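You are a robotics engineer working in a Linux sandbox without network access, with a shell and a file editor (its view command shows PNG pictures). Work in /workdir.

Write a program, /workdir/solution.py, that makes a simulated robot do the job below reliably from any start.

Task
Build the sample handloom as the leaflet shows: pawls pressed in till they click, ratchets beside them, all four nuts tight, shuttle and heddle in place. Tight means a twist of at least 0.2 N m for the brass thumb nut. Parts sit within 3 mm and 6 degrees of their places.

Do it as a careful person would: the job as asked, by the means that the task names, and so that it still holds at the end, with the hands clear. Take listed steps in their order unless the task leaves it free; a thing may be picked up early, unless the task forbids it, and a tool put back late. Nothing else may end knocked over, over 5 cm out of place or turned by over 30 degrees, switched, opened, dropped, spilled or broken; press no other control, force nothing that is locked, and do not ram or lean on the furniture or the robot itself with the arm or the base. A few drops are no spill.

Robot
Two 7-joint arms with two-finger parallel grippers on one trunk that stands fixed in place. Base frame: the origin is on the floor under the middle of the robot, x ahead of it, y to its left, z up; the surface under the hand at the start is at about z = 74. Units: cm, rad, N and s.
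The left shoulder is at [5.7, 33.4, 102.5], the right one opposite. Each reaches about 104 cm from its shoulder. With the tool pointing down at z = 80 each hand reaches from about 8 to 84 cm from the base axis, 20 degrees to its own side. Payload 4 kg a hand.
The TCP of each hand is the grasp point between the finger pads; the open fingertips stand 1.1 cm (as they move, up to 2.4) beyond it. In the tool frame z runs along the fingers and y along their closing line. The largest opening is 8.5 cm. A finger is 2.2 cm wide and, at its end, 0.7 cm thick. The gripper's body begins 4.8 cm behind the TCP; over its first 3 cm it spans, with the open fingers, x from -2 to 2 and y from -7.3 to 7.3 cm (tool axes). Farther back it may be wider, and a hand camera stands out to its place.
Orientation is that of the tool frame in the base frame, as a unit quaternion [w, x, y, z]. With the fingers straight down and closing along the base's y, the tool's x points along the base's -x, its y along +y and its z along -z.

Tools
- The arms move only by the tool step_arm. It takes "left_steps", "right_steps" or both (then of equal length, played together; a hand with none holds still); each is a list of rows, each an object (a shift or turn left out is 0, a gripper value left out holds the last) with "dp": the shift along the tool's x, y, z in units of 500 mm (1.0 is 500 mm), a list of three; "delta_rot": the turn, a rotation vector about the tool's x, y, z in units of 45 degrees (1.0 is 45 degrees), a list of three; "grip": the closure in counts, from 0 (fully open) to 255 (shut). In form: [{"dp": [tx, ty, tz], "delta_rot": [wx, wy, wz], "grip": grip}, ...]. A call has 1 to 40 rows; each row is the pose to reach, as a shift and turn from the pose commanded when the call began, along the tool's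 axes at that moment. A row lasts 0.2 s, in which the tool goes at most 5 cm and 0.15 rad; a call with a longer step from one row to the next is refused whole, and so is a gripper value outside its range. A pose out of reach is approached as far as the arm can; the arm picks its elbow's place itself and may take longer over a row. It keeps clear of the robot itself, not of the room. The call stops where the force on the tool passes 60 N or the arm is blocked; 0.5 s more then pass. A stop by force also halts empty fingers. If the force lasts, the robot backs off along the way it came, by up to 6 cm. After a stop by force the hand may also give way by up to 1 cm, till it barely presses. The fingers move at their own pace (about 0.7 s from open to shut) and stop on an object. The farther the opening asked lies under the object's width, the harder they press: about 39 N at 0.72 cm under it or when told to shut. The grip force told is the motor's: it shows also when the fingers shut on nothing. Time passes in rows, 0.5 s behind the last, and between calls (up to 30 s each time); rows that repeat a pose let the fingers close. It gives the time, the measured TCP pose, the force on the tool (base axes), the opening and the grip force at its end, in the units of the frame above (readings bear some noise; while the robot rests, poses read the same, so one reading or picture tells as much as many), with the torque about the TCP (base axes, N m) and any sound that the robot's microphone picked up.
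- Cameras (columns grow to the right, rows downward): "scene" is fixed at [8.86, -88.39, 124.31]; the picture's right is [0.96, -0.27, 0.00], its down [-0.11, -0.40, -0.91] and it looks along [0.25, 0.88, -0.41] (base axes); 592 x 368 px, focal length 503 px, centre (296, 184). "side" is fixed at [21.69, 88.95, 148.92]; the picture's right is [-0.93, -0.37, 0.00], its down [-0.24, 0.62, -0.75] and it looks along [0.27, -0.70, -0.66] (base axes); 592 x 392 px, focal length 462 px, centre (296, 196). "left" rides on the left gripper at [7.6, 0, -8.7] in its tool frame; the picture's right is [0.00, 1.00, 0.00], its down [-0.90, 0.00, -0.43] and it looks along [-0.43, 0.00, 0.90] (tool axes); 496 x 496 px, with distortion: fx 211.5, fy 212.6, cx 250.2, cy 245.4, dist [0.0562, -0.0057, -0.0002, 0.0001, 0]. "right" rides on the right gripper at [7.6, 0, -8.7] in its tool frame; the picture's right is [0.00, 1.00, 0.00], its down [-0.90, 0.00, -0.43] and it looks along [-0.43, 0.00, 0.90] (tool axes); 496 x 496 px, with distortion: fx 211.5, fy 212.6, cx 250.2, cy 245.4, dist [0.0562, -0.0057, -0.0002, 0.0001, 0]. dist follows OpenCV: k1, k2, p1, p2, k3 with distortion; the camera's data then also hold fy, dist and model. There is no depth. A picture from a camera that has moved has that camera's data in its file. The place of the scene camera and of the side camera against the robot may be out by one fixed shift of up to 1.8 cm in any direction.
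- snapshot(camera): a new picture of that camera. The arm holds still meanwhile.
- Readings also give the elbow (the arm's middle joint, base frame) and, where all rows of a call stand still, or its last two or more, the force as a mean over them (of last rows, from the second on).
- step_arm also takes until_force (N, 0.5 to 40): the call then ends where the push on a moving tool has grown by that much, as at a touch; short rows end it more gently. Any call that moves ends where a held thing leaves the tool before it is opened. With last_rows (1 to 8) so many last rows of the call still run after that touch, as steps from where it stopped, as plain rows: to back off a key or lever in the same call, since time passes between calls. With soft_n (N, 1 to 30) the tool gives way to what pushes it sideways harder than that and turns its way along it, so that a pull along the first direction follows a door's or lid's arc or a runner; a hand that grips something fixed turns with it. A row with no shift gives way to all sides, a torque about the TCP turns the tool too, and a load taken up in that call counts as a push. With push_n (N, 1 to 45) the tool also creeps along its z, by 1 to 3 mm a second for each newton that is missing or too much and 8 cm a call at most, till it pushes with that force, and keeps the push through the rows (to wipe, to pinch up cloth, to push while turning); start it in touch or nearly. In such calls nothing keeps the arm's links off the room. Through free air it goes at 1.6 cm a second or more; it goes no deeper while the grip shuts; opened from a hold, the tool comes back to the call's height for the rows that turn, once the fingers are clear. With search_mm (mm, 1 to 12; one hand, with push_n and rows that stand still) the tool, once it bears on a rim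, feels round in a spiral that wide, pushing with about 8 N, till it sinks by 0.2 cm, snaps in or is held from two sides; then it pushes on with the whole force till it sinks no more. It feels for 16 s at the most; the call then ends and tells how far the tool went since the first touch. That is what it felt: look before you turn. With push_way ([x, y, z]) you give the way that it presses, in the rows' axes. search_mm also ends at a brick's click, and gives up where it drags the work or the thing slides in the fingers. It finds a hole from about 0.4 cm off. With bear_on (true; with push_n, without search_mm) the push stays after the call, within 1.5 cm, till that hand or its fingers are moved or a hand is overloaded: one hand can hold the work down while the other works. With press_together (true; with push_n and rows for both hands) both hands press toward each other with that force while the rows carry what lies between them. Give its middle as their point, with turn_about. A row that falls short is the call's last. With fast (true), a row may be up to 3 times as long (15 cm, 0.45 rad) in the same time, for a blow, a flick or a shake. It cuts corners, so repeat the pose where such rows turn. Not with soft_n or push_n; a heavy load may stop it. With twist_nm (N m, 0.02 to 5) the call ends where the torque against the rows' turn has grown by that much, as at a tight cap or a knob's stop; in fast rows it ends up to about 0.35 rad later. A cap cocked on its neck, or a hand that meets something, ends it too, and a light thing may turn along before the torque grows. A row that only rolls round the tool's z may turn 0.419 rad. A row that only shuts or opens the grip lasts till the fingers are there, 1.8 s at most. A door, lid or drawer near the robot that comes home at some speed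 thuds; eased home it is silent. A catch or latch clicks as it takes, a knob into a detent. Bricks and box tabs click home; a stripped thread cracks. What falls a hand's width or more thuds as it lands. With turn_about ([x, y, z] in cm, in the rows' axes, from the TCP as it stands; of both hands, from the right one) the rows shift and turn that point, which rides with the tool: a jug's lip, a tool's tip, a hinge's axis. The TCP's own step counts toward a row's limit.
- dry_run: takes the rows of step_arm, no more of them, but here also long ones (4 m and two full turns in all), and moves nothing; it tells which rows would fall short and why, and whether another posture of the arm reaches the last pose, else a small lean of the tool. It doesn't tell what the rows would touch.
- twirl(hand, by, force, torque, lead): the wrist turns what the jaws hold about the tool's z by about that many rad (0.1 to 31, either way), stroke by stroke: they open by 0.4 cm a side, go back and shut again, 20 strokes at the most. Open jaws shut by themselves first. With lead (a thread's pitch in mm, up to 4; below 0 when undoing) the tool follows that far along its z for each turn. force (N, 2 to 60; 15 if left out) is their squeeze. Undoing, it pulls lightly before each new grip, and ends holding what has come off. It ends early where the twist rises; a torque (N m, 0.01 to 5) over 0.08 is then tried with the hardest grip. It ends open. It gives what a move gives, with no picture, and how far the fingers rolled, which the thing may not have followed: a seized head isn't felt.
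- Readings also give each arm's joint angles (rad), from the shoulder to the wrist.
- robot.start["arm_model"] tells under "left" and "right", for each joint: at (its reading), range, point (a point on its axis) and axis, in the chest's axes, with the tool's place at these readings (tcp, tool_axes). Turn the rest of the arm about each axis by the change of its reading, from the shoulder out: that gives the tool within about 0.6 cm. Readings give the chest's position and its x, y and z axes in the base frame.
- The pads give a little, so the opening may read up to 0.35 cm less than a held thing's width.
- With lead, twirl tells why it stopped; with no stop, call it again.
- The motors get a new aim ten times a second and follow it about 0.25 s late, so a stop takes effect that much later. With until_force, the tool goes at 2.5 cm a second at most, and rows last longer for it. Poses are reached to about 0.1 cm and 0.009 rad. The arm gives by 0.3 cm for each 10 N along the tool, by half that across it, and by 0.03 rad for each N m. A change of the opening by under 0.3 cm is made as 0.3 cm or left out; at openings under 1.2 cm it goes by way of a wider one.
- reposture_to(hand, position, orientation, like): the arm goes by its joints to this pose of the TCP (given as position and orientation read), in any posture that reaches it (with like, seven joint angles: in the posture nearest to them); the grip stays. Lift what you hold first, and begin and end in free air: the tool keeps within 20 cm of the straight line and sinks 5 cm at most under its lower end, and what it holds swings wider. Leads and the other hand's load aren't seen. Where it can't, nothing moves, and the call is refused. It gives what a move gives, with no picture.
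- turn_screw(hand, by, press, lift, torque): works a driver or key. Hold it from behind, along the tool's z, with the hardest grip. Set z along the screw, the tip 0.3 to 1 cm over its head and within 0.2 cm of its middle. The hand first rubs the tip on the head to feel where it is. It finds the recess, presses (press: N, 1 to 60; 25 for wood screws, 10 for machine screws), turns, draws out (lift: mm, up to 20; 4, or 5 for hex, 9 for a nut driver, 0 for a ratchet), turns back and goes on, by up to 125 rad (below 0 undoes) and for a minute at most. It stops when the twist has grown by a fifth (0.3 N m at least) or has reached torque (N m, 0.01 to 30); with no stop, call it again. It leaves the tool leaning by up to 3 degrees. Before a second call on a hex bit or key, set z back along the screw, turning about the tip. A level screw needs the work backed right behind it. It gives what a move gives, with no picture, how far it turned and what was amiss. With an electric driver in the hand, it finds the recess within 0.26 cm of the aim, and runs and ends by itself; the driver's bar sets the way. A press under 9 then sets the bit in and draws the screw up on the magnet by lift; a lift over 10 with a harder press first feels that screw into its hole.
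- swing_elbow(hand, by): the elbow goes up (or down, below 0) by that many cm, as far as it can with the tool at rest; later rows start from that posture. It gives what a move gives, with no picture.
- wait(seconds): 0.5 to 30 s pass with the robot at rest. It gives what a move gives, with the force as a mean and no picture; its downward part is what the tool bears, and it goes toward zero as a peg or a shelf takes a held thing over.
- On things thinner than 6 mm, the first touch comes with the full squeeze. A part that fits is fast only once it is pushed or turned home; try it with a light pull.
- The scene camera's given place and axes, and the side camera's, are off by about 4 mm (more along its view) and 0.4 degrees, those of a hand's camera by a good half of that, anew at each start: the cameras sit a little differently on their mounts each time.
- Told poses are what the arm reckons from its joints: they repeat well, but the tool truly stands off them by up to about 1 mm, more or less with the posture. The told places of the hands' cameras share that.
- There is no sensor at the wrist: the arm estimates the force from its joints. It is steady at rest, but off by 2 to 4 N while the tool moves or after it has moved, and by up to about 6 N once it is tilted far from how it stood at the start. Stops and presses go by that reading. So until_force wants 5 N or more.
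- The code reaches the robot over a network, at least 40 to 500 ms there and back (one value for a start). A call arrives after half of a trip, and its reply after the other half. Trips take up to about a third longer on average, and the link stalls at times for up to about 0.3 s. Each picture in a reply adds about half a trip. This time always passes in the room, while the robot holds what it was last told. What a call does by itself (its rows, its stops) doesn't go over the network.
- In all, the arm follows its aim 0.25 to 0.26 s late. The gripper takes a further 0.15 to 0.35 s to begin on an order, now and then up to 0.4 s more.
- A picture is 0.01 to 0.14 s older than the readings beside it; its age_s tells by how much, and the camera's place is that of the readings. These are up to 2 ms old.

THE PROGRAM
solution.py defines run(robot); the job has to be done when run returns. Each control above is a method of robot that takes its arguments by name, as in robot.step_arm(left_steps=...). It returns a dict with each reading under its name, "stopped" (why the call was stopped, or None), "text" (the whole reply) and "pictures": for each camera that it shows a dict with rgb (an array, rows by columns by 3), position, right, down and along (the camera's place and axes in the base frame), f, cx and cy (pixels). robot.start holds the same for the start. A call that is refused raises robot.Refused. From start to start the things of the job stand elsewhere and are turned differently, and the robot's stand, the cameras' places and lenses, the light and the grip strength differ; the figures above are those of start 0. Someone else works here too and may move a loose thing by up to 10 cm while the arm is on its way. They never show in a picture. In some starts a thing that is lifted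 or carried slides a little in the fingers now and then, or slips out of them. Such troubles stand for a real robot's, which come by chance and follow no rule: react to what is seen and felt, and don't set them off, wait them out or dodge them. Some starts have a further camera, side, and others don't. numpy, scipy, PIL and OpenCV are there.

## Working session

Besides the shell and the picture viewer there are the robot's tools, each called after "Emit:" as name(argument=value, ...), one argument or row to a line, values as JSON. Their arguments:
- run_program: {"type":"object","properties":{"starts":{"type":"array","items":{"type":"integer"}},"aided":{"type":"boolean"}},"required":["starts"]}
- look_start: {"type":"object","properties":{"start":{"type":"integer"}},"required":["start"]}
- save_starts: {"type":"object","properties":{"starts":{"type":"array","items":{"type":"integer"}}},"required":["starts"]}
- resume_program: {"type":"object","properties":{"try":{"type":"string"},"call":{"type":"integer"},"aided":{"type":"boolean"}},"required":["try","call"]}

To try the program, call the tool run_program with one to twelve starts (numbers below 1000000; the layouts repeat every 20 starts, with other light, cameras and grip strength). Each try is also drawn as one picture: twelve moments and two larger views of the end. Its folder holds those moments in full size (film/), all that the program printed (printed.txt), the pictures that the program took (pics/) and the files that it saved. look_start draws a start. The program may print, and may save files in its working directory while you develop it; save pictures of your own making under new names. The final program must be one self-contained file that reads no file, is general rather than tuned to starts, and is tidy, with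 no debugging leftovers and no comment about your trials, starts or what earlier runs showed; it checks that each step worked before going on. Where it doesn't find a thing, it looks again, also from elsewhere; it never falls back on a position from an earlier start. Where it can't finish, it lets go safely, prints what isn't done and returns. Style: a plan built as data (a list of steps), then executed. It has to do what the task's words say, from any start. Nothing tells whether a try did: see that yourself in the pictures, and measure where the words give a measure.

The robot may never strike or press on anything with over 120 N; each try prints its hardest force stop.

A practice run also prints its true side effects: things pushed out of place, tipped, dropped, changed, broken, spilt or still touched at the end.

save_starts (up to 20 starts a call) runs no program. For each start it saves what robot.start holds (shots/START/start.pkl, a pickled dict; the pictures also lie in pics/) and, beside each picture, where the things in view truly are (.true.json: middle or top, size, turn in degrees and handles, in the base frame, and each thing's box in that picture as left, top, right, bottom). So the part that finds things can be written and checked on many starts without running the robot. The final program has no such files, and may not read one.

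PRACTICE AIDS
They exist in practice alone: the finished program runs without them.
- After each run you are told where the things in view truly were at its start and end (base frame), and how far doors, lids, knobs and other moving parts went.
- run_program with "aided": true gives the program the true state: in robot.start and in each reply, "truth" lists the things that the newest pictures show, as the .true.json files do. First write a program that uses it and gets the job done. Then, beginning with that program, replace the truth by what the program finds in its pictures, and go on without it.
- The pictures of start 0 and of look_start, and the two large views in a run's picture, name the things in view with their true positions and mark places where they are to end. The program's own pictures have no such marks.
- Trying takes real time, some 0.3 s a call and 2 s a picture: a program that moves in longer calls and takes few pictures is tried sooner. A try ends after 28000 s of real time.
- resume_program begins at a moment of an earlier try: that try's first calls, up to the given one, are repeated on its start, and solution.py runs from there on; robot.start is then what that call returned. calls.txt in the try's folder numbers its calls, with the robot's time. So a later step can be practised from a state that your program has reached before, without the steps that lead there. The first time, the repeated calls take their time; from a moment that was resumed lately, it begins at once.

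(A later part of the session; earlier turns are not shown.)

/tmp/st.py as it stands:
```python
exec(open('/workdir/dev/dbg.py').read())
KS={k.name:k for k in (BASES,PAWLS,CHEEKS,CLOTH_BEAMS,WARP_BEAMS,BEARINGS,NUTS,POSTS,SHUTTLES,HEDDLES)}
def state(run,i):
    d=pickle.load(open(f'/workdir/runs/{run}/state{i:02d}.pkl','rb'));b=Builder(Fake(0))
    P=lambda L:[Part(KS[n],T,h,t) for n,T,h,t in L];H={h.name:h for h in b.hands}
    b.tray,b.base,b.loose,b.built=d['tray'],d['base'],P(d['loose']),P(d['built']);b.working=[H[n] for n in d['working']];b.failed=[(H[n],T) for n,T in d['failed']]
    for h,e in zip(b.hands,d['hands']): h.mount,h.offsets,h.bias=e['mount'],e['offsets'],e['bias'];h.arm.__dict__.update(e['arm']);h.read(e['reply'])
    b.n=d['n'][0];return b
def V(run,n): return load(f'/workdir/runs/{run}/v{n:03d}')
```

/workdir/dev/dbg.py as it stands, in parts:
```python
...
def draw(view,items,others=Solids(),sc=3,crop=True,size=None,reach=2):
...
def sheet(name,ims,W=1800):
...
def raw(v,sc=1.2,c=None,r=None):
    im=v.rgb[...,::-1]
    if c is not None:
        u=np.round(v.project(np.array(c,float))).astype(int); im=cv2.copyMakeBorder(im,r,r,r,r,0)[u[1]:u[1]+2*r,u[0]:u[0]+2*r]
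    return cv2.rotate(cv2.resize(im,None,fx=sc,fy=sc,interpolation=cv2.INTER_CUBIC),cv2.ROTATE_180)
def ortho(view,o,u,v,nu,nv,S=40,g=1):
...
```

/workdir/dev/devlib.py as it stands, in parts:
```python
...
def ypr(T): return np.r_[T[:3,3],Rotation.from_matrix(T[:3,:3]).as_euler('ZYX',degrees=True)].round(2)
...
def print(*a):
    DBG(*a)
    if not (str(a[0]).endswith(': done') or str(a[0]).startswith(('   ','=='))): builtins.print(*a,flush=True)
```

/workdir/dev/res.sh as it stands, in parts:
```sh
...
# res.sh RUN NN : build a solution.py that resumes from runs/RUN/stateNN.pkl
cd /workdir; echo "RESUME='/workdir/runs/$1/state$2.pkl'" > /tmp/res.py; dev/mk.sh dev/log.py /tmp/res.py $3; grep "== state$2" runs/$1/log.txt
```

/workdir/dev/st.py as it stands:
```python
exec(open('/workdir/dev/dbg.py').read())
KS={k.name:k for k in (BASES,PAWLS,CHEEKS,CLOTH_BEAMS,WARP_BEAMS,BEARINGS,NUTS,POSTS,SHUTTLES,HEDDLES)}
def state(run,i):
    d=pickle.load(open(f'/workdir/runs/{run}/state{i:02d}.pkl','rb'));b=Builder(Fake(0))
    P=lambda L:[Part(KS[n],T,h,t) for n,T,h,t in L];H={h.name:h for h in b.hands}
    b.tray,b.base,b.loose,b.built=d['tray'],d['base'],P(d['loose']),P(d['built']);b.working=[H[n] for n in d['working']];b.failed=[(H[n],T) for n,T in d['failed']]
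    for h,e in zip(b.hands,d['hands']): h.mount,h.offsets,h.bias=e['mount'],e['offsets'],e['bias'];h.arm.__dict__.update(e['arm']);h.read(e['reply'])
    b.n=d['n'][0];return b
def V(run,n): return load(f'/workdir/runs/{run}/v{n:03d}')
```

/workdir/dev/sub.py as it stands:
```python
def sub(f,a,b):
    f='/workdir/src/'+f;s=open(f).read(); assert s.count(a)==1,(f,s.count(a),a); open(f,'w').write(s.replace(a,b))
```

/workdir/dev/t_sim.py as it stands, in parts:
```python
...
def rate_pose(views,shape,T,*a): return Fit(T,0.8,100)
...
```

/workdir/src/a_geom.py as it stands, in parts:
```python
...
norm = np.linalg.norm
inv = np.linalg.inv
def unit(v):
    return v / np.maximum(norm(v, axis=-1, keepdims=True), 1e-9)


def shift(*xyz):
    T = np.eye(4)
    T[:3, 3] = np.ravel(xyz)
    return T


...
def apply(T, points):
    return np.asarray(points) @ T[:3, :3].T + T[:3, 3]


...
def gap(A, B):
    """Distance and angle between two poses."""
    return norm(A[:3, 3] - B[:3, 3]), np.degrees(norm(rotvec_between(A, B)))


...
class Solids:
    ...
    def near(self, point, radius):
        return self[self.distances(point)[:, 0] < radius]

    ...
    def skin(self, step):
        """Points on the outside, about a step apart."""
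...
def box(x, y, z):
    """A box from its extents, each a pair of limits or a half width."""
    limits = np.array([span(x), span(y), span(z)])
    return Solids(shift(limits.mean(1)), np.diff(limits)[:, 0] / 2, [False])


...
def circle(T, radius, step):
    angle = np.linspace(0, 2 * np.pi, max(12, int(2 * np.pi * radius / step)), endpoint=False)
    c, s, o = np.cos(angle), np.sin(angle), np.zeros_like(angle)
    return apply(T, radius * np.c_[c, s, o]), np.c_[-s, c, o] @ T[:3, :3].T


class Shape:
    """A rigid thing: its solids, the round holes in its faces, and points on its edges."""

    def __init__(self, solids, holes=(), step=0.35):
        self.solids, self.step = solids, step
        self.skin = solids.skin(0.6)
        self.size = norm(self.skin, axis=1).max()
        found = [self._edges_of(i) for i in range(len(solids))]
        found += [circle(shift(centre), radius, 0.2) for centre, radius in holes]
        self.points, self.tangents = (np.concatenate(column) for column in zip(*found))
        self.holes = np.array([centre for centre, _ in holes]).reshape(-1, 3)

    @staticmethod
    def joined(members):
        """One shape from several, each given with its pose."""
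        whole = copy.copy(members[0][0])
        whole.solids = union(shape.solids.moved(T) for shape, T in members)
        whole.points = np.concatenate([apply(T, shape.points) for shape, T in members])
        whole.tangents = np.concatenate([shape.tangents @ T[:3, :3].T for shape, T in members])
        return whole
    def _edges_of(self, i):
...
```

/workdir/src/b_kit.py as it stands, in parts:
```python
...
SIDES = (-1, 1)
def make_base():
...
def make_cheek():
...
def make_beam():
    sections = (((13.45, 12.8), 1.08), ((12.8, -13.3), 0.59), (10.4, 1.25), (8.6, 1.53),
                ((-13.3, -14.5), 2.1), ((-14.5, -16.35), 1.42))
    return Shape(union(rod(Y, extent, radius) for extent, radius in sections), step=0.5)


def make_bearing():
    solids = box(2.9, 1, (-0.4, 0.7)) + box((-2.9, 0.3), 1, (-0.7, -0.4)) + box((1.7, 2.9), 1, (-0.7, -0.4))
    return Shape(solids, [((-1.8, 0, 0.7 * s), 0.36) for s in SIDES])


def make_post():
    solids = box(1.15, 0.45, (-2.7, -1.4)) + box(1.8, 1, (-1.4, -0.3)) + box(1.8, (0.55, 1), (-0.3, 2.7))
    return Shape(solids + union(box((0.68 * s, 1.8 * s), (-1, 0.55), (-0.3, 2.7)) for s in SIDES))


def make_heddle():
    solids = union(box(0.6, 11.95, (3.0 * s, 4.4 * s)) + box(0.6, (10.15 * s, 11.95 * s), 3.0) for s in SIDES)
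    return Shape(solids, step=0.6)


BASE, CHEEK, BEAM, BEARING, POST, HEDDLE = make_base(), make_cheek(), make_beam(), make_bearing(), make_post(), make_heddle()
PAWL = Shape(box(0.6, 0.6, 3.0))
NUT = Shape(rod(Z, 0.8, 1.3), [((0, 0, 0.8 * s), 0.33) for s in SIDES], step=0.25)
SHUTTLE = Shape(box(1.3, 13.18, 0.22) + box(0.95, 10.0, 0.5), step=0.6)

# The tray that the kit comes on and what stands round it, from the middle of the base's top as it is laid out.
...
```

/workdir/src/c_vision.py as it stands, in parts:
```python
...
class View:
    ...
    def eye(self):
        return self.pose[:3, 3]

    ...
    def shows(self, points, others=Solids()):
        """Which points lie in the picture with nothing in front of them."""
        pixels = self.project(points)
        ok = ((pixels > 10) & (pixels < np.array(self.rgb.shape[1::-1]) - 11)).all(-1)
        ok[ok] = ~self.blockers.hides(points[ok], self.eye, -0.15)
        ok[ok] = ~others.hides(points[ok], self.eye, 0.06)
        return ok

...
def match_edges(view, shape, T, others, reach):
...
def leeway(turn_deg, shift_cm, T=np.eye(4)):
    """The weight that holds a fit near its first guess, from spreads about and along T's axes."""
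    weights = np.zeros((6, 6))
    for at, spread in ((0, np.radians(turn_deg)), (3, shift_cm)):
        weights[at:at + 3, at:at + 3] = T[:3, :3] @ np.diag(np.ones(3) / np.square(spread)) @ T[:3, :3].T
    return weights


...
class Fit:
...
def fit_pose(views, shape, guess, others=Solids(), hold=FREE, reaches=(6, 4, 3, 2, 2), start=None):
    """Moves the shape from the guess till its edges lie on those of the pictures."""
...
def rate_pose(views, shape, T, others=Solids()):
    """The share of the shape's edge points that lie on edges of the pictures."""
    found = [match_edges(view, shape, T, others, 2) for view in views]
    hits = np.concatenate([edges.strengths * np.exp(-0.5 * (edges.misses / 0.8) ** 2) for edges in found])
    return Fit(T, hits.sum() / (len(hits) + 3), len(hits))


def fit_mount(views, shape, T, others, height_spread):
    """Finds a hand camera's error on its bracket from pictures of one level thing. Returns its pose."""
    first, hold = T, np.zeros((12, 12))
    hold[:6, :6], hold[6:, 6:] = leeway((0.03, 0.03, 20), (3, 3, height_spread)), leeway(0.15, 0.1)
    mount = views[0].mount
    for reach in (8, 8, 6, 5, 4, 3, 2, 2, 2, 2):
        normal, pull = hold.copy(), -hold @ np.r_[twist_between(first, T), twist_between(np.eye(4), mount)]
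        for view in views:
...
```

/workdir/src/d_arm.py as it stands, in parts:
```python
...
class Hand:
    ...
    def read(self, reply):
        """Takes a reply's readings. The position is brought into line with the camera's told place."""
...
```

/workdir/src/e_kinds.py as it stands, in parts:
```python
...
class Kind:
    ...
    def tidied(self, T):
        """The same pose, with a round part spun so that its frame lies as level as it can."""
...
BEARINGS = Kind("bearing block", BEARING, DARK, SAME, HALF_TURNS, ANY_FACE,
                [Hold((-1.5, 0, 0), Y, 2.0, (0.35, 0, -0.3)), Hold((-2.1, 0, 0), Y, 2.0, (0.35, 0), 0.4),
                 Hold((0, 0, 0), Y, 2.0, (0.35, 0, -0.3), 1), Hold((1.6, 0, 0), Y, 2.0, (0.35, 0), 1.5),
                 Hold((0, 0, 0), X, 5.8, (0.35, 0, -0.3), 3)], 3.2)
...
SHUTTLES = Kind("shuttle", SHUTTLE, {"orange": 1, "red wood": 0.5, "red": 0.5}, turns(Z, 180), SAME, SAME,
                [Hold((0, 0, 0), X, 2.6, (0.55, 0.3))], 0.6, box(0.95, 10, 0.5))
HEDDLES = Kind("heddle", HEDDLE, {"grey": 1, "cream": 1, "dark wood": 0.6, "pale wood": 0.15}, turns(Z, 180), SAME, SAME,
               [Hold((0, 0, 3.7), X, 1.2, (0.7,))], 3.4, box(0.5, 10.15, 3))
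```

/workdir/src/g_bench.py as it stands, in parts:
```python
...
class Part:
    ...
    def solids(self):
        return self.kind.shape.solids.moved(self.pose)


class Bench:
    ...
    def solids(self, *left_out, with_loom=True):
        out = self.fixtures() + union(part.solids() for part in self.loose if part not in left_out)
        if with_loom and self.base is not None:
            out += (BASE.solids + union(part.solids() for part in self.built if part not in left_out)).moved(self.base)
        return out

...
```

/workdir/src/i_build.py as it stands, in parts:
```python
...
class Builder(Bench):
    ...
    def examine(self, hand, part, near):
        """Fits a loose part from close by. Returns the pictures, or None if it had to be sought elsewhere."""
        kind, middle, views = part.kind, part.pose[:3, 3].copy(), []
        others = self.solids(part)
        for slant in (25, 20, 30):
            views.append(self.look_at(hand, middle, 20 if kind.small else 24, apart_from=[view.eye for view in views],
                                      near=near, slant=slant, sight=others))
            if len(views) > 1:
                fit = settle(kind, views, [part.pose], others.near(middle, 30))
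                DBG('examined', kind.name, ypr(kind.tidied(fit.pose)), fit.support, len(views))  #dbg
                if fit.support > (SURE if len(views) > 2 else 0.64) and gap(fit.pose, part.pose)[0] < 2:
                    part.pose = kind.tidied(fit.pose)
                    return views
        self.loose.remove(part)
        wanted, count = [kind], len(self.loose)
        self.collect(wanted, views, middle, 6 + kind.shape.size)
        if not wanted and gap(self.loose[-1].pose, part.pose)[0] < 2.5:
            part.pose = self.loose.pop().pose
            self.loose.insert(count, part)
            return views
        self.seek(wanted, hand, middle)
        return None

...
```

View /workdir/v/a.png

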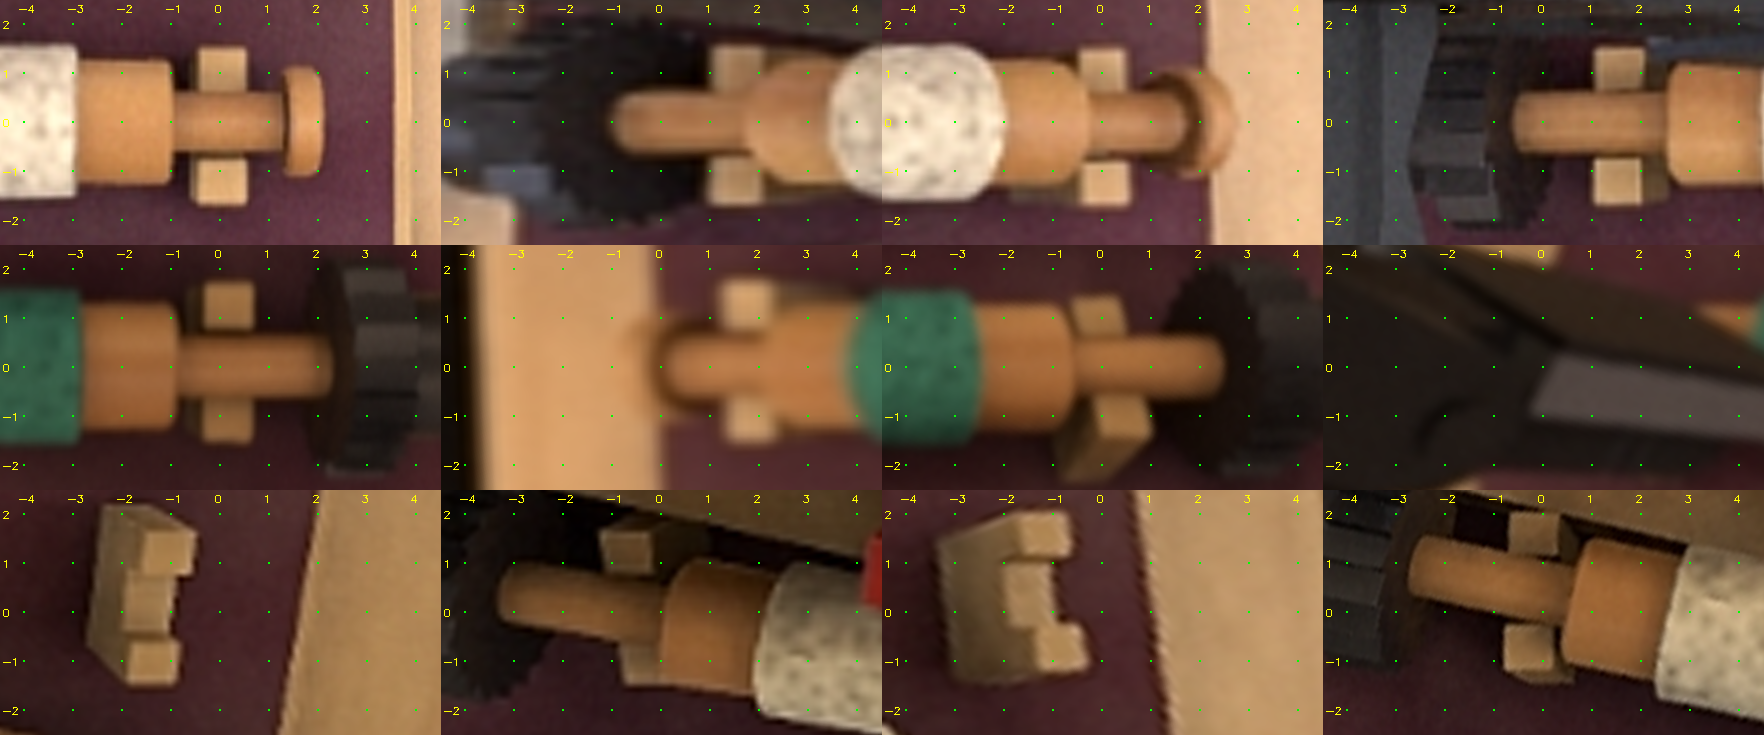

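```bash
cd /workdir; sed -n '/== state07/,/== state08/p' runs/018_start20/printed.txt | grep -E '\[v|take' | cut -c1-60 | tr '\n' ' '; grep -n 'step_arm' runs/018_start20/calls.txt | sed -n 1,2p; cat > /tmp/a.py <<'E'
exec(open('/workdir/dev/st.py').read())
R='018_start20';ims=[]
for n in (80,81,82,86,87,88):
    v=V(R,n);ims.append(raw(v,2,(46.9,41.5,75.4),110))
b=state(R,7)
for p in b.loose: print(p.kind.name,ypr(p.pose))
sheet('a',ims,1400)
E
python3 /tmp/a.py
```

```text
    [v075 c278]     [v076 c280]     [v077 c282]     [v078 c284]     [v079 c286]     [v080 c288]   take left [46.93 41.82 75.4 -0.48 0 0] by [0.01 0 0.08 -0.     [v081 c296]     [v082 c298]     [v083 c300]     [v084 c303]     [v085 c305]     [v086 c307]   take left [46.94 41.09 75.37 0.73 0 0] by [0 0 0 0.04 0 0]     [v087 c315]     [v088 c317]     [v089 c319]     [v090 c322]     [v091 c324]     [v092 c326]   take left [47.24 39.94 75.36 6.51 0 0] by [-0.01 0.01 0.01     [v093 c333]     [v094 c340] 1:1 4.1 s step_arm
2:2 5.8 s step_armTraceback (most recent call last):
  File "/tmp/a.py", line 4, in <module>
    v=V(R,n);ims.append(raw(v,2,(46.9,41.5,75.4),110))
                        ~~~^^^^^^^^^^^^^^^^^^^^^^^^^^
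  File "<string>", line 58, in raw
cv2.error: OpenCV(4.12.0) /io/opencv/modules/imgproc/src/resize.cpp:4208: error: (-215:Assertion failed) !ssize.empty() in function 'resize'
```

View /workdir/v/a.png

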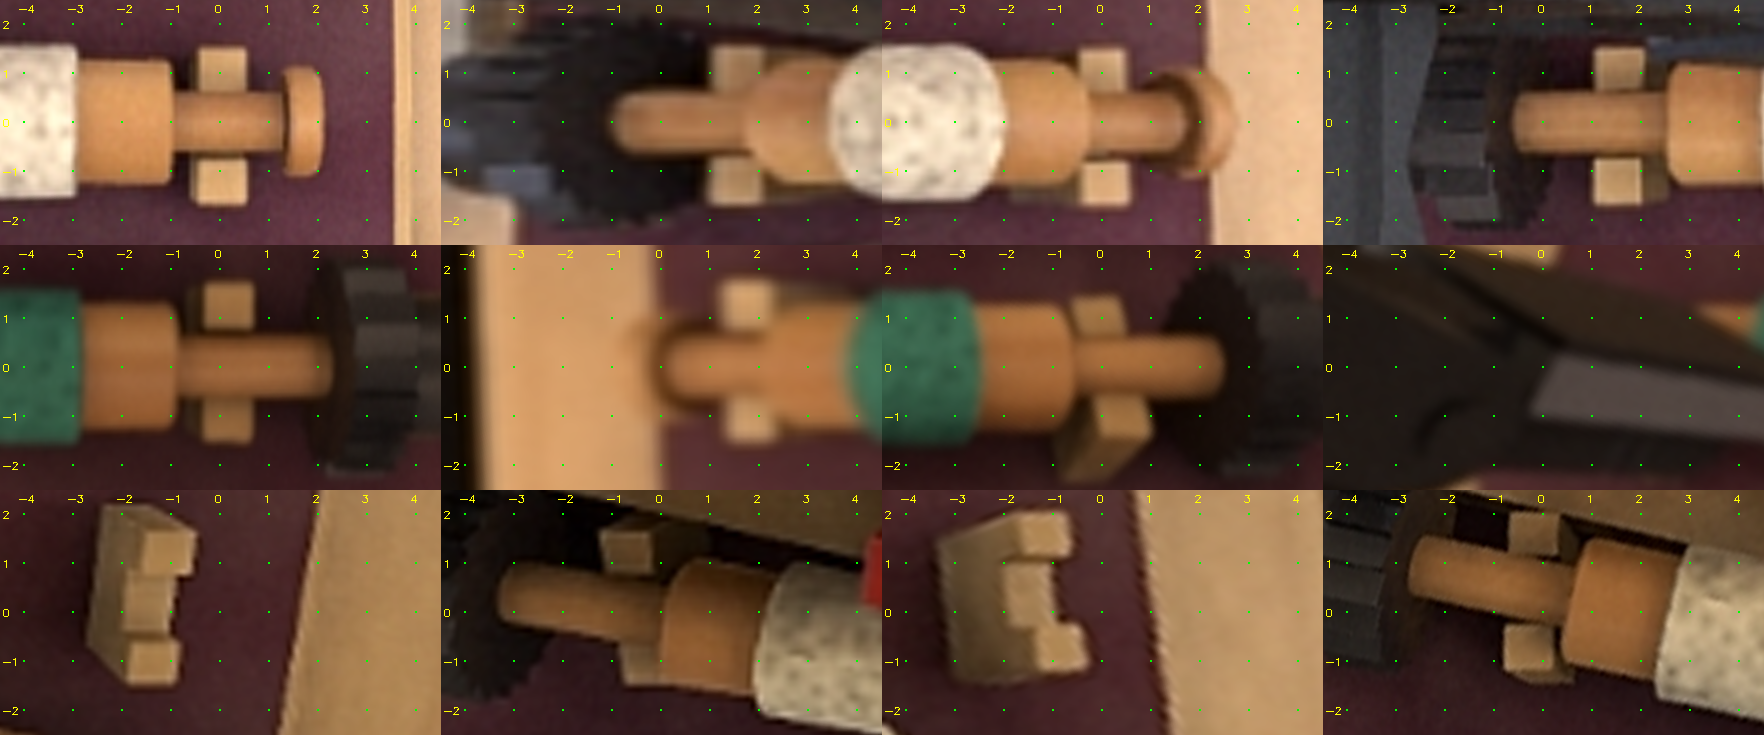

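```bash
cd /workdir; cat > /tmp/a.py <<'E'
exec(open('/workdir/dev/st.py').read())
R='018_start20';ims=[]
for n in (79,80,86):
    v=V(R,n);ims.append(raw(v,2,(46.9,41.5,75.4),110))
sheet('a',ims,1400)
E
python3 /tmp/a.py; sed -n 289,296p runs/018_start20/calls.txt
```

```text
289 529.9 s step_arm
290 531.9 s step_arm
291 533.6 s step_arm
292 535.2 s step_arm
293 536.2 s step_arm
294 537.5 s step_arm
295 540.4 s step_arm
296 540.5 s snapshot
```

View /workdir/v/a.png

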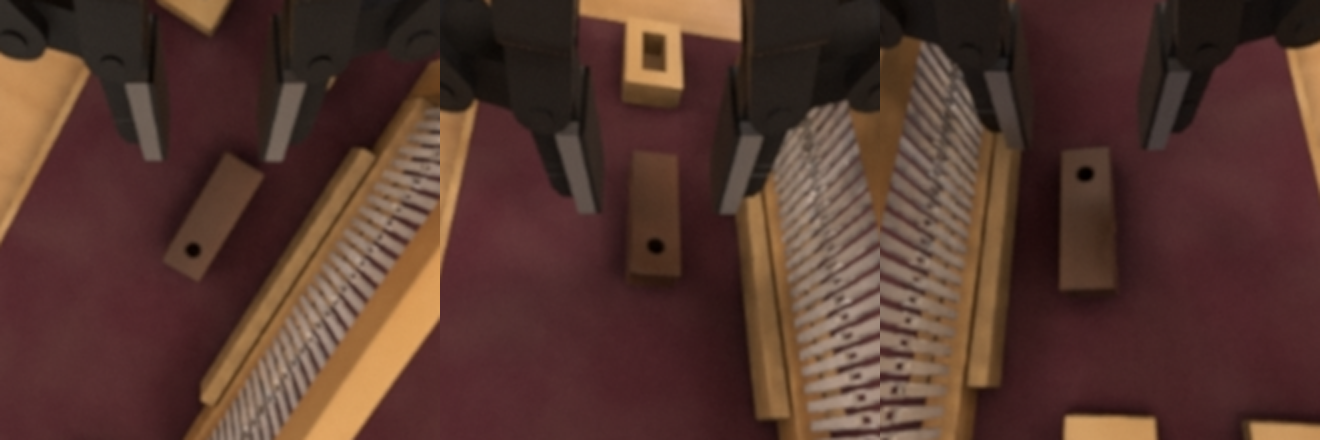

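```bash
cd /workdir; cat > /tmp/a.py <<'E'
exec(open('/workdir/dev/st.py').read())
ims=[]
for R in ('018_start21','018_start23','018_start22'):
    b=state(R,0);p=[p for p in b.loose if p.kind is SHUTTLES][0];T=p.pose;print(ypr(inv(b.tray)@T))
    vs=[V(R,j) for j in range(5,15)]
    for y in (11,-11):
        c=apply(T,(0,y,0));v=min([v for v in vs if v.shows(apply(T,[(0,y-3,0),(0,y+3,0)])).all()],key=lambda v:norm((v.eye-c)*(2,2,1)));print((v.eye-c).round(0))
        ims.append(ortho(v,apply(T,(0,y,0.22)),T[:3,1],T[:3,0],9,4,S=95))
sheet('a',ims)
E
python3 /tmp/a.py
```

```text
[ -0.02 -35.78  -0.23  89.92  -0.01   0.01]
[ 8. -7. 26.]
[ 0. -7. 26.]
[ -0.08 -35.81  -0.16  89.95   0.02   0.03]
[-1. -7. 27.]
[ 3. -7. 27.]
[  0.12 -35.77  -0.09  90.07   0.01   0.01]
[-1. -8. 27.]
[ 3. -8. 27.]
```

View /workdir/v/a.png

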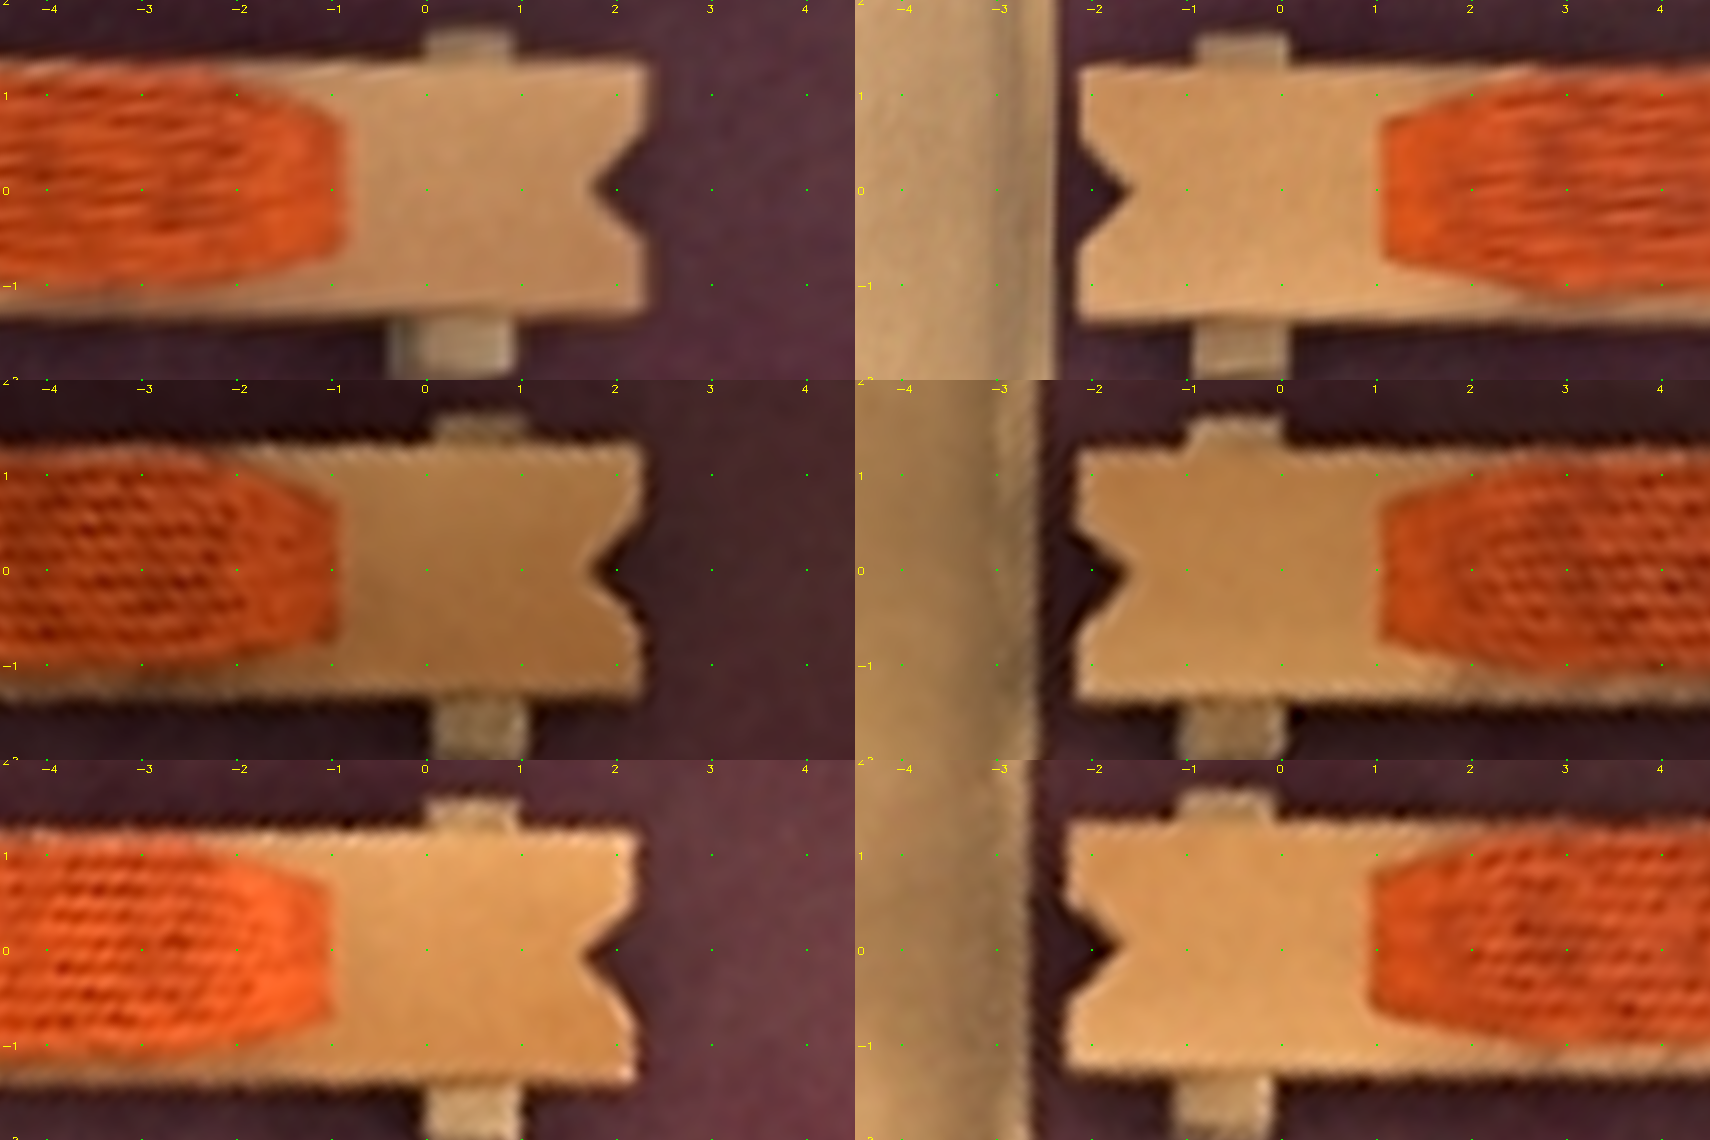

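```bash
cd /workdir; cp -r src /tmp/src018; cat > /tmp/p.py <<'E'
exec(open('/workdir/dev/sub.py').read())
sub('a_geom.py','''class Shape:
    """A rigid thing: its solids, the round holes in its faces, and points on its edges."""

    def __init__(self, solids, holes=(), step=0.35):
        self.solids, self.step = solids, step
        self.skin = solids.skin(0.6)
        self.size = norm(self.skin, axis=1).max()
        found = [self._edges_of(i) for i in range(len(solids))]
        found += [circle(shift(centre), radius, 0.2) for centre, radius in holes]
        self.points, self.tangents = (np.concatenate(column) for column in zip(*found))
        self.holes = np.array([centre for centre, _ in holes]).reshape(-1, 3)
''','''def ring(quarter, z, step):
    """Points and tangents of a level outline that is the same in all four quarters, from the corners of one."""
    points, tangents = [], []
    for signs in itertools.product((-1, 1), repeat=2):
        corners = np.c_[np.multiply(quarter, signs), np.full(len(quarter), z)]
        for a, b in zip(corners, corners[1:]):
            count = max(3, round(norm(b - a) / step))
            points.append(a + np.outer((np.arange(count) + 0.5) / count, b - a))
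            tangents.append(np.tile(unit(b - a), (count, 1)))
    return np.concatenate(points), np.concatenate(tangents)


class Shape:
    """A rigid thing: its solids and points on its edges, which are those of the solids and holes unless given."""

    def __init__(self, solids, holes=(), step=0.35, edges=None):
        self.solids, self.step = solids, step
        self.skin = solids.skin(0.6)
        self.size = norm(self.skin, axis=1).max()
        extents = np.ptp(self.skin, axis=0)
        self.long_axis = np.eye(3)[extents.argmax()] * (extents.max() > max(20, 2 * np.median(extents)))
        found = edges or [self._edges_of(i) for i in range(len(solids))]
        found += [circle(shift(centre), radius, 0.2) for centre, radius in holes]
        self.points, self.tangents = (np.concatenate(column) for column in zip(*found))
''')
sub('b_kit.py','''SHUTTLE = Shape(box(1.3, 13.18, 0.22) + box(0.95, 10.0, 0.5), step=0.6)
''','''SHUTTLE = make_shuttle()
''') if 0 else None
sub('b_kit.py','''BASE, CHEEK, BEAM, BEARING, POST, HEDDLE = make_base(), make_cheek(), make_beam(), make_bearing(), make_post(), make_heddle()
''','''def make_shuttle():
    stick, yarn = ((1.3, 0), (1.3, 13.2), (0.6, 13.2), (0, 12.72)), ((1.08, 0), (1.08, 8.3), (0.72, 10), (0, 10))
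    edges = [ring(quarter, s * z, 0.7) for quarter, z in ((stick, 0.22), (yarn, 0.3)) for s in SIDES]
    return Shape(box(1.3, 13.2, 0.22) + box(0.7, 9, 0.55), edges=edges)


BASE, CHEEK, BEAM, BEARING = make_base(), make_cheek(), make_beam(), make_bearing()
POST, HEDDLE, SHUTTLE = make_post(), make_heddle(), make_shuttle()
''')
sub('b_kit.py','''SHUTTLE = Shape(box(1.3, 13.18, 0.22) + box(0.95, 10.0, 0.5), step=0.6)
''','')
sub('c_vision.py','''    """The share of the shape's edge points that lie on edges of the pictures."""
    found = [match_edges(view, shape, T, others, 2) for view in views]
    hits = np.concatenate([edges.strengths * np.exp(-0.5 * (edges.misses / 0.8) ** 2) for edges in found])
    return Fit(T, hits.sum() / (len(hits) + 3), len(hits))
''','''    """The share of the shape's edge points that lie on edges of the pictures.

    Of a long shape, the few edges that fix it lengthwise count as much as all the others.
    """
    found = [match_edges(view, shape, T, others, 2) for view in views]
    hits = np.concatenate([edges.strengths * np.exp(-0.5 * (edges.misses / 0.8) ** 2) for edges in found])
    support = hits.sum() / (len(hits) + 3)
    fit = Fit(T, support, len(hits))  #dbg
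    if shape.long_axis.any():
        across = (unit(np.concatenate([edges.slopes for edges in found])) @ T[:3, :3] @ shape.long_axis) ** 2
        fit.plain, fit.ends, fit.n = support, hits @ across / (across.sum() + 2), across.sum(); return fit  #dbg
    return Fit(T, support, len(hits))
''')
E
python3 /tmp/p.py; grep -n 'holes' src/*.py | grep -v 'a_geom' ; cat > dev/cases.py <<'E'
exec(open('/workdir/dev/st.py').read())
import re
def pose_of(a): 
    T=shift(a[:3]);T[:3,:3]=Rotation.from_euler('ZYX',a[3:6],degrees=True).as_matrix();return T
def cases(pat,what='take'):
    "yields run, state no, kind, view numbers (since the move before), pose"
    for d in sorted(_g.glob('/workdir/runs/'+pat)):
        f=d+'/log.txt' if os.path.exists(d+'/log.txt') else d+'/printed.txt';R=d.split('/')[-1];i=None;vs=[]
        for l in open(f):
            if l.startswith('== state'): i=int(l[8:10]);vs=[]
            elif l.startswith('    [v'): vs.append(int(l[6:9]))
            elif l.startswith('examined'): kind=KS[l[9:l.index('[')-1]]
            elif l.startswith('  '+what) and i is not None:
                yield R,i,kind,list(vs),pose_of(np.array(l[l.index('[')+1:l.index(']')].split(),float))
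E
cat > /tmp/a.py <<'E'
exec(open('/workdir/dev/cases.py').read())
for R,i,k,ns,T in cases('018*'):
    if k.small: continue
    b=state(R,i);p=min([p for p in b.loose if p.kind is k],key=lambda p:gap(p.pose,T)[0]);o=b.solids(p).near(T[:3,3],30)
    vs=[V(R,n) for n in ns[-3:-1]];T=k.tidied(T);out=[]
    for fl in k.flips:
        for s in np.arange(-3.6,3.7,0.9):
            f=fit_pose(vs,k.shape,T@shift(s*k.shape.long_axis)@fl,o,leeway(10,1),(6,4,3,2));out.append(f)
    best=max(out,key=lambda f:f.plain+f.ends);w=[f for f in out if gap(f.pose,best.pose)[0]>0.3 or gap(f.pose,best.pose)[1]>90];w=max(w,key=lambda f:f.plain+f.ends)
    print(R[-2:],k.name[:7],'best',ypr(inv(T)@best.pose).round(1),'%.2f %.2f n%.0f'%(best.plain,best.ends,best.n),'| wrong',ypr(inv(best.pose)@w.pose).round(1),'%.2f %.2f'%(w.plain,w.ends),flush=True)
E
OMP_NUM_THREADS=1 python3 /tmp/a.py | sed 's/  */ /g'
```

```text
20 cheek best [ 0. -0. 0. -0. 0. -0.8] 0.84 0.74 n123 | wrong [ -0. 0. 0. -0. -0.2 -179.8] 0.74 0.51
20 cheek best [-0. 0. -0. -0. 0.1 0. ] 0.81 0.74 n126 | wrong [ -0. -0. -0.1 0. -0.3 179.3] 0.74 0.58
20 warp be best [-0. 0. -0. 0. 0. -0.2] 0.77 0.66 n67 | wrong [ 0. 0. 0. 180. 0. -0.2] 0.56 0.34
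20 cloth b best [-0. 0. -0. 0. 0. -0.3] 0.72 0.53 n91 | wrong [ 0. 0. 0. 180. 0. -0.1] 0.60 0.27
21 cheek best [ 0. 0. 0. 0. -0.2 0. ] 0.85 0.77 n146 | wrong [ 0. 0. -0. 0. 0.3 -179.7] 0.73 0.70
21 cheek best [ 0. 0. 0. 0. -0.1 0.2] 0.85 0.78 n147 | wrong [ 0. 0. -0. 0. 0.2 -179.6] 0.75 0.71
21 warp be best [ 0. 0. -0. 0. 0. -0.3] 0.80 0.64 n91 | wrong [-0. 0.7 -0.1 -0.1 -0. 0.7] 0.59 0.30
21 cloth b best [ 0. 0. -0. 0.1 0. -0.1] 0.81 0.63 n72 | wrong [ 0. 0.6 0.1 -0.1 -0. 0.4] 0.65 0.28
21 shuttle best [-0. 2.1 0. 0. 2.9 0.1] 0.74 0.82 n37 | wrong [-0. -2.9 0. -0. -0.3 -0.3] 0.56 0.16
21 heddle best [-0. -0. -0.1 0. -0.1 -0.2] 0.71 0.64 n26 | wrong [ 0. -1.8 -0. -0. -0.1 0.1] 0.67 0.51
22 cheek best [-0. -0. 0. 0. -0.1 -0.8] 0.85 0.74 n135 | wrong [ -0. -0. -0. -0. 0. -180.] 0.74 0.58
22 cheek best [ 0. -0. 0. 0. -0. -0.] 0.84 0.75 n151 | wrong [ -0. -0. -0. -0. -0. -179.9] 0.63 0.66
22 warp be best [ 0. 0. -0. -0. -0. -0.] 0.75 0.56 n91 | wrong [ 0. -0.8 0. -0. -0. -0.3] 0.57 0.26
22 cloth b best [ 0. 0. -0. -0. 0. -0.1] 0.78 0.59 n81 | wrong [-0. -0.8 0.1 -0.1 -0. -0.2] 0.60 0.29
23 cheek best [-0. 0. 0. 0. -0. -0.1] 0.83 0.73 n127 | wrong [ 0.1 -0. 0. 0. 0.6 179.6] 0.74 0.54
23 cheek best [ 0. -0. 0. 0. -0.1 0.2] 0.84 0.75 n148 | wrong [ 0. 0. -0. 0. 0.3 -179.7] 0.73 0.69
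23 warp be best [-0. 0. 0. 0. -0. 0.] 0.80 0.68 n100 | wrong [ -0. -0. 0. 180. -0. -0.] 0.67 0.40
23 cloth b best [ 0. -0.6 -0.1 0.1 0. 0.8] 0.78 0.58 n68 | wrong [-0. 0.6 0.1 0. 0. -0.9] 0.69 0.36
23 shuttle best [-0. -1.4 -0.1 0. 6.7 -0. ] 0.58 0.56 n29 | wrong [-0. 3.2 0. -0.3 -3.7 0.2] 0.53 0.32
23 heddle best [ 0. -3.7 -0. 0. -0. 0.1] 0.71 0.55 n53 | wrong [ 0. 0.9 -0. 0. 0. 0. ] 0.69 0.48
30 cheek best [-0. 0. -0. -0. 0. 0.3] 0.89 0.83 n144 | wrong [ 0. -0.1 -0. 0. 0.2 178.2] 0.76 0.67
32 cheek best [ 0. 0. 0. 0. -0.1 0.7] 0.89 0.82 n149 | wrong [ -0. -0. -0. -0. -0. 179.5] 0.77 0.67
32 cheek best [ 0. -0. 0. 0. -0. -0.4] 0.90 0.84 n128 | wrong [ -0. 0. -0. 0. -0.2 -179.4] 0.71 0.54
32 warp be best [ 0. 0. -0. -0. 0. -0.1] 0.77 0.59 n96 | wrong [ 0. 0.8 0.2 0.1 -0. -0.5] 0.62 0.25
32 cloth b best [-0. 0. -0. -0. -0. -0.] 0.80 0.65 n77 | wrong [-0. -0.8 0.1 0. 0. -0.1] 0.59 0.27
39 cheek best [-0. 0. -0. 0.1 0.1 0.9] 0.79 0.72 n131 | wrong [ -0. -0. -0. -0. -0.4 179.7] 0.68 0.66
```

```bash
cd /workdir; cat > /tmp/a.py <<'E'
exec(open('/workdir/dev/cases.py').read())
ims=[]
for R,i,k,ns,T in cases('018*'):
    if k is not HEDDLES: continue
    b=state(R,i);p=min([p for p in b.loose if p.kind is k],key=lambda p:gap(p.pose,T)[0]);o=b.solids(p).near(T[:3,3],30)
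    print(ypr(T),ypr(p.pose))
    for n in ns[-3:-1]: ims.append(draw(V(R,n),[(HEDDLE,T)],o,sc=3,size=700))
sheet('a',ims)
E
OMP_NUM_THREADS=1 python3 /tmp/a.py
```

```text
[ 45.86  26.2   79.1  -89.15   0.02  -0.02] [ 44.48  25.52  79.17 -89.97   0.01  -0.03]
[50.76 30.8  79.18 90.8   4.56  0.1 ] [49.39 30.64 79.06 90.35  0.02 -0.  ]
```

View /workdir/v/a.png

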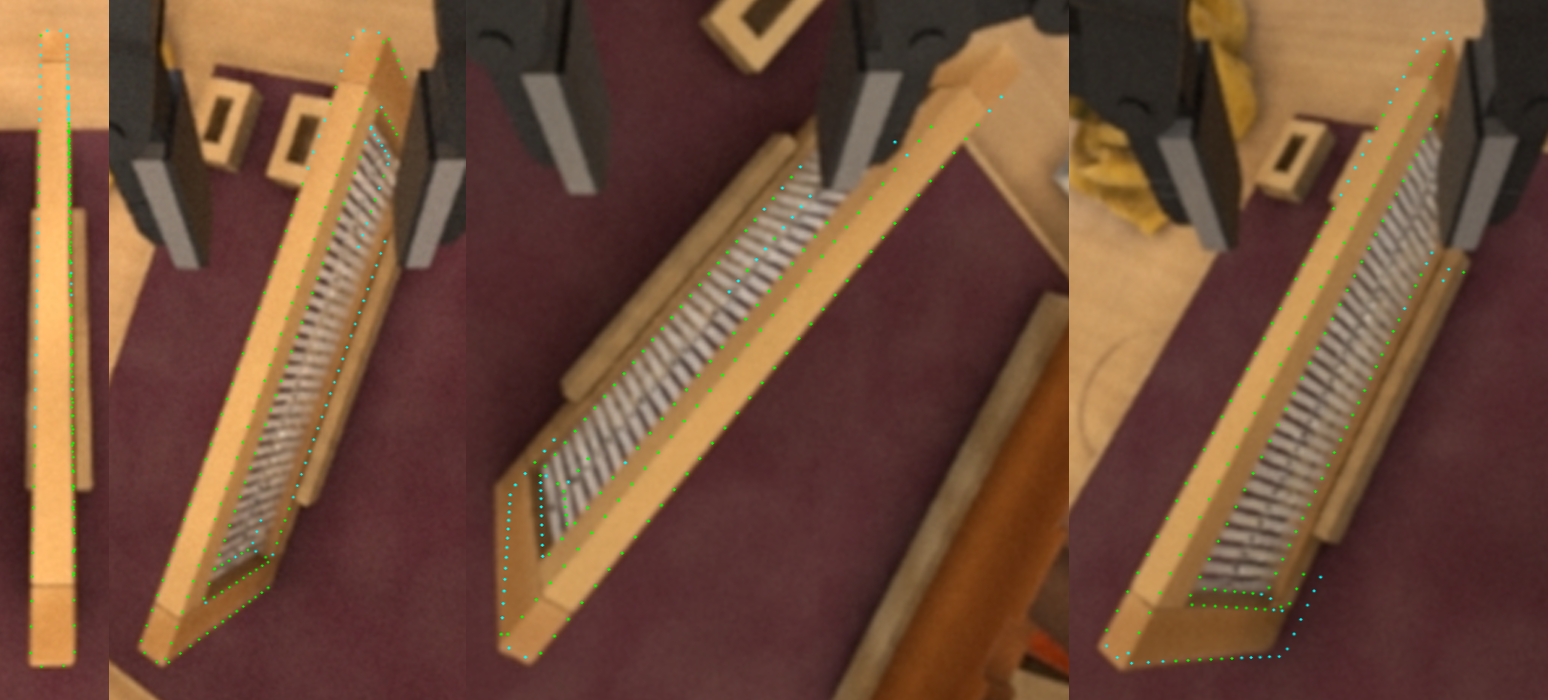

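```bash
cd /workdir; cat > /tmp/a.py <<'E'
exec(open('/workdir/dev/cases.py').read())
ims=[]
for R,i,k,ns,T in cases('018_start2[01]'):
    if k is not BEARINGS or (R[-2:],i) not in (('21',6),('21',8),('21',9),('20',9)): continue
    b=state(R,i+1);v0,v1=V(R,ns[-1]),V(R,ns[-1]+1)
    tool=v0.d['tool']@shift(0,0,4);P=v1.d['tool']@inv(tool)@T
    p=b.built[-1];o=b.solids(p)
    f=fit_pose([v1],BEARING,P,o,leeway((0.05,8,0.05),(0.5,0.01,0.5),v1.d['tool']),(10,7,5,3,2,2))
    print(R,i,ypr(inv(v1.d['tool'])@P),ypr(inv(v1.d['tool'])@f.pose),rate_pose([v1],BEARING,P,o).support,f.support,ypr(v1.mount))
    ims+=[draw(v0,[(BEARING,T)],sc=5,size=440),draw(v1,[(BEARING,P)],o,sc=5,size=440),draw(v1,[(BEARING,f.pose)],o,sc=5,size=440)]
sheet('a',ims,1330)
E
OMP_NUM_THREADS=1 python3 /tmp/a.py
```

```text
018_start20 9 [ -0.04  -0.07   1.72  89.83   0.11 178.1 ] [ -0.23  -0.07   2.01  89.83   0.11 177.47] 0.55783718980671 0.6809294418858582 [ 0.14 -0.03 -0.31 -0.02  0.12  0.14]
018_start21 6 [ -1.52   0.02   2.04 179.73  -0.02 179.93] [ -1.49   0.02   1.95 179.73  -2.32 179.94] 0.5931451523996941 0.776481902361397 [-0.13 -0.06 -0.28  0.13 -0.05  0.13]
018_start21 8 [  -0.09   -0.02    1.98  -90.32    0.3  -165.09] [  -0.11   -0.02    2.16  -90.31    0.31 -162.83] 0.275573898423443 0.6909353505226881 [-0.13 -0.06 -0.28  0.13 -0.05  0.13]
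018_start21 9 [ -0.02  -0.02   1.55  90.18   1.04 179.05] [ -0.27  -0.02   2.03  90.13   1.04 176.77] 0.285922151275552 0.6224429819518251 [-0.13 -0.06 -0.28  0.13 -0.05  0.13]
```

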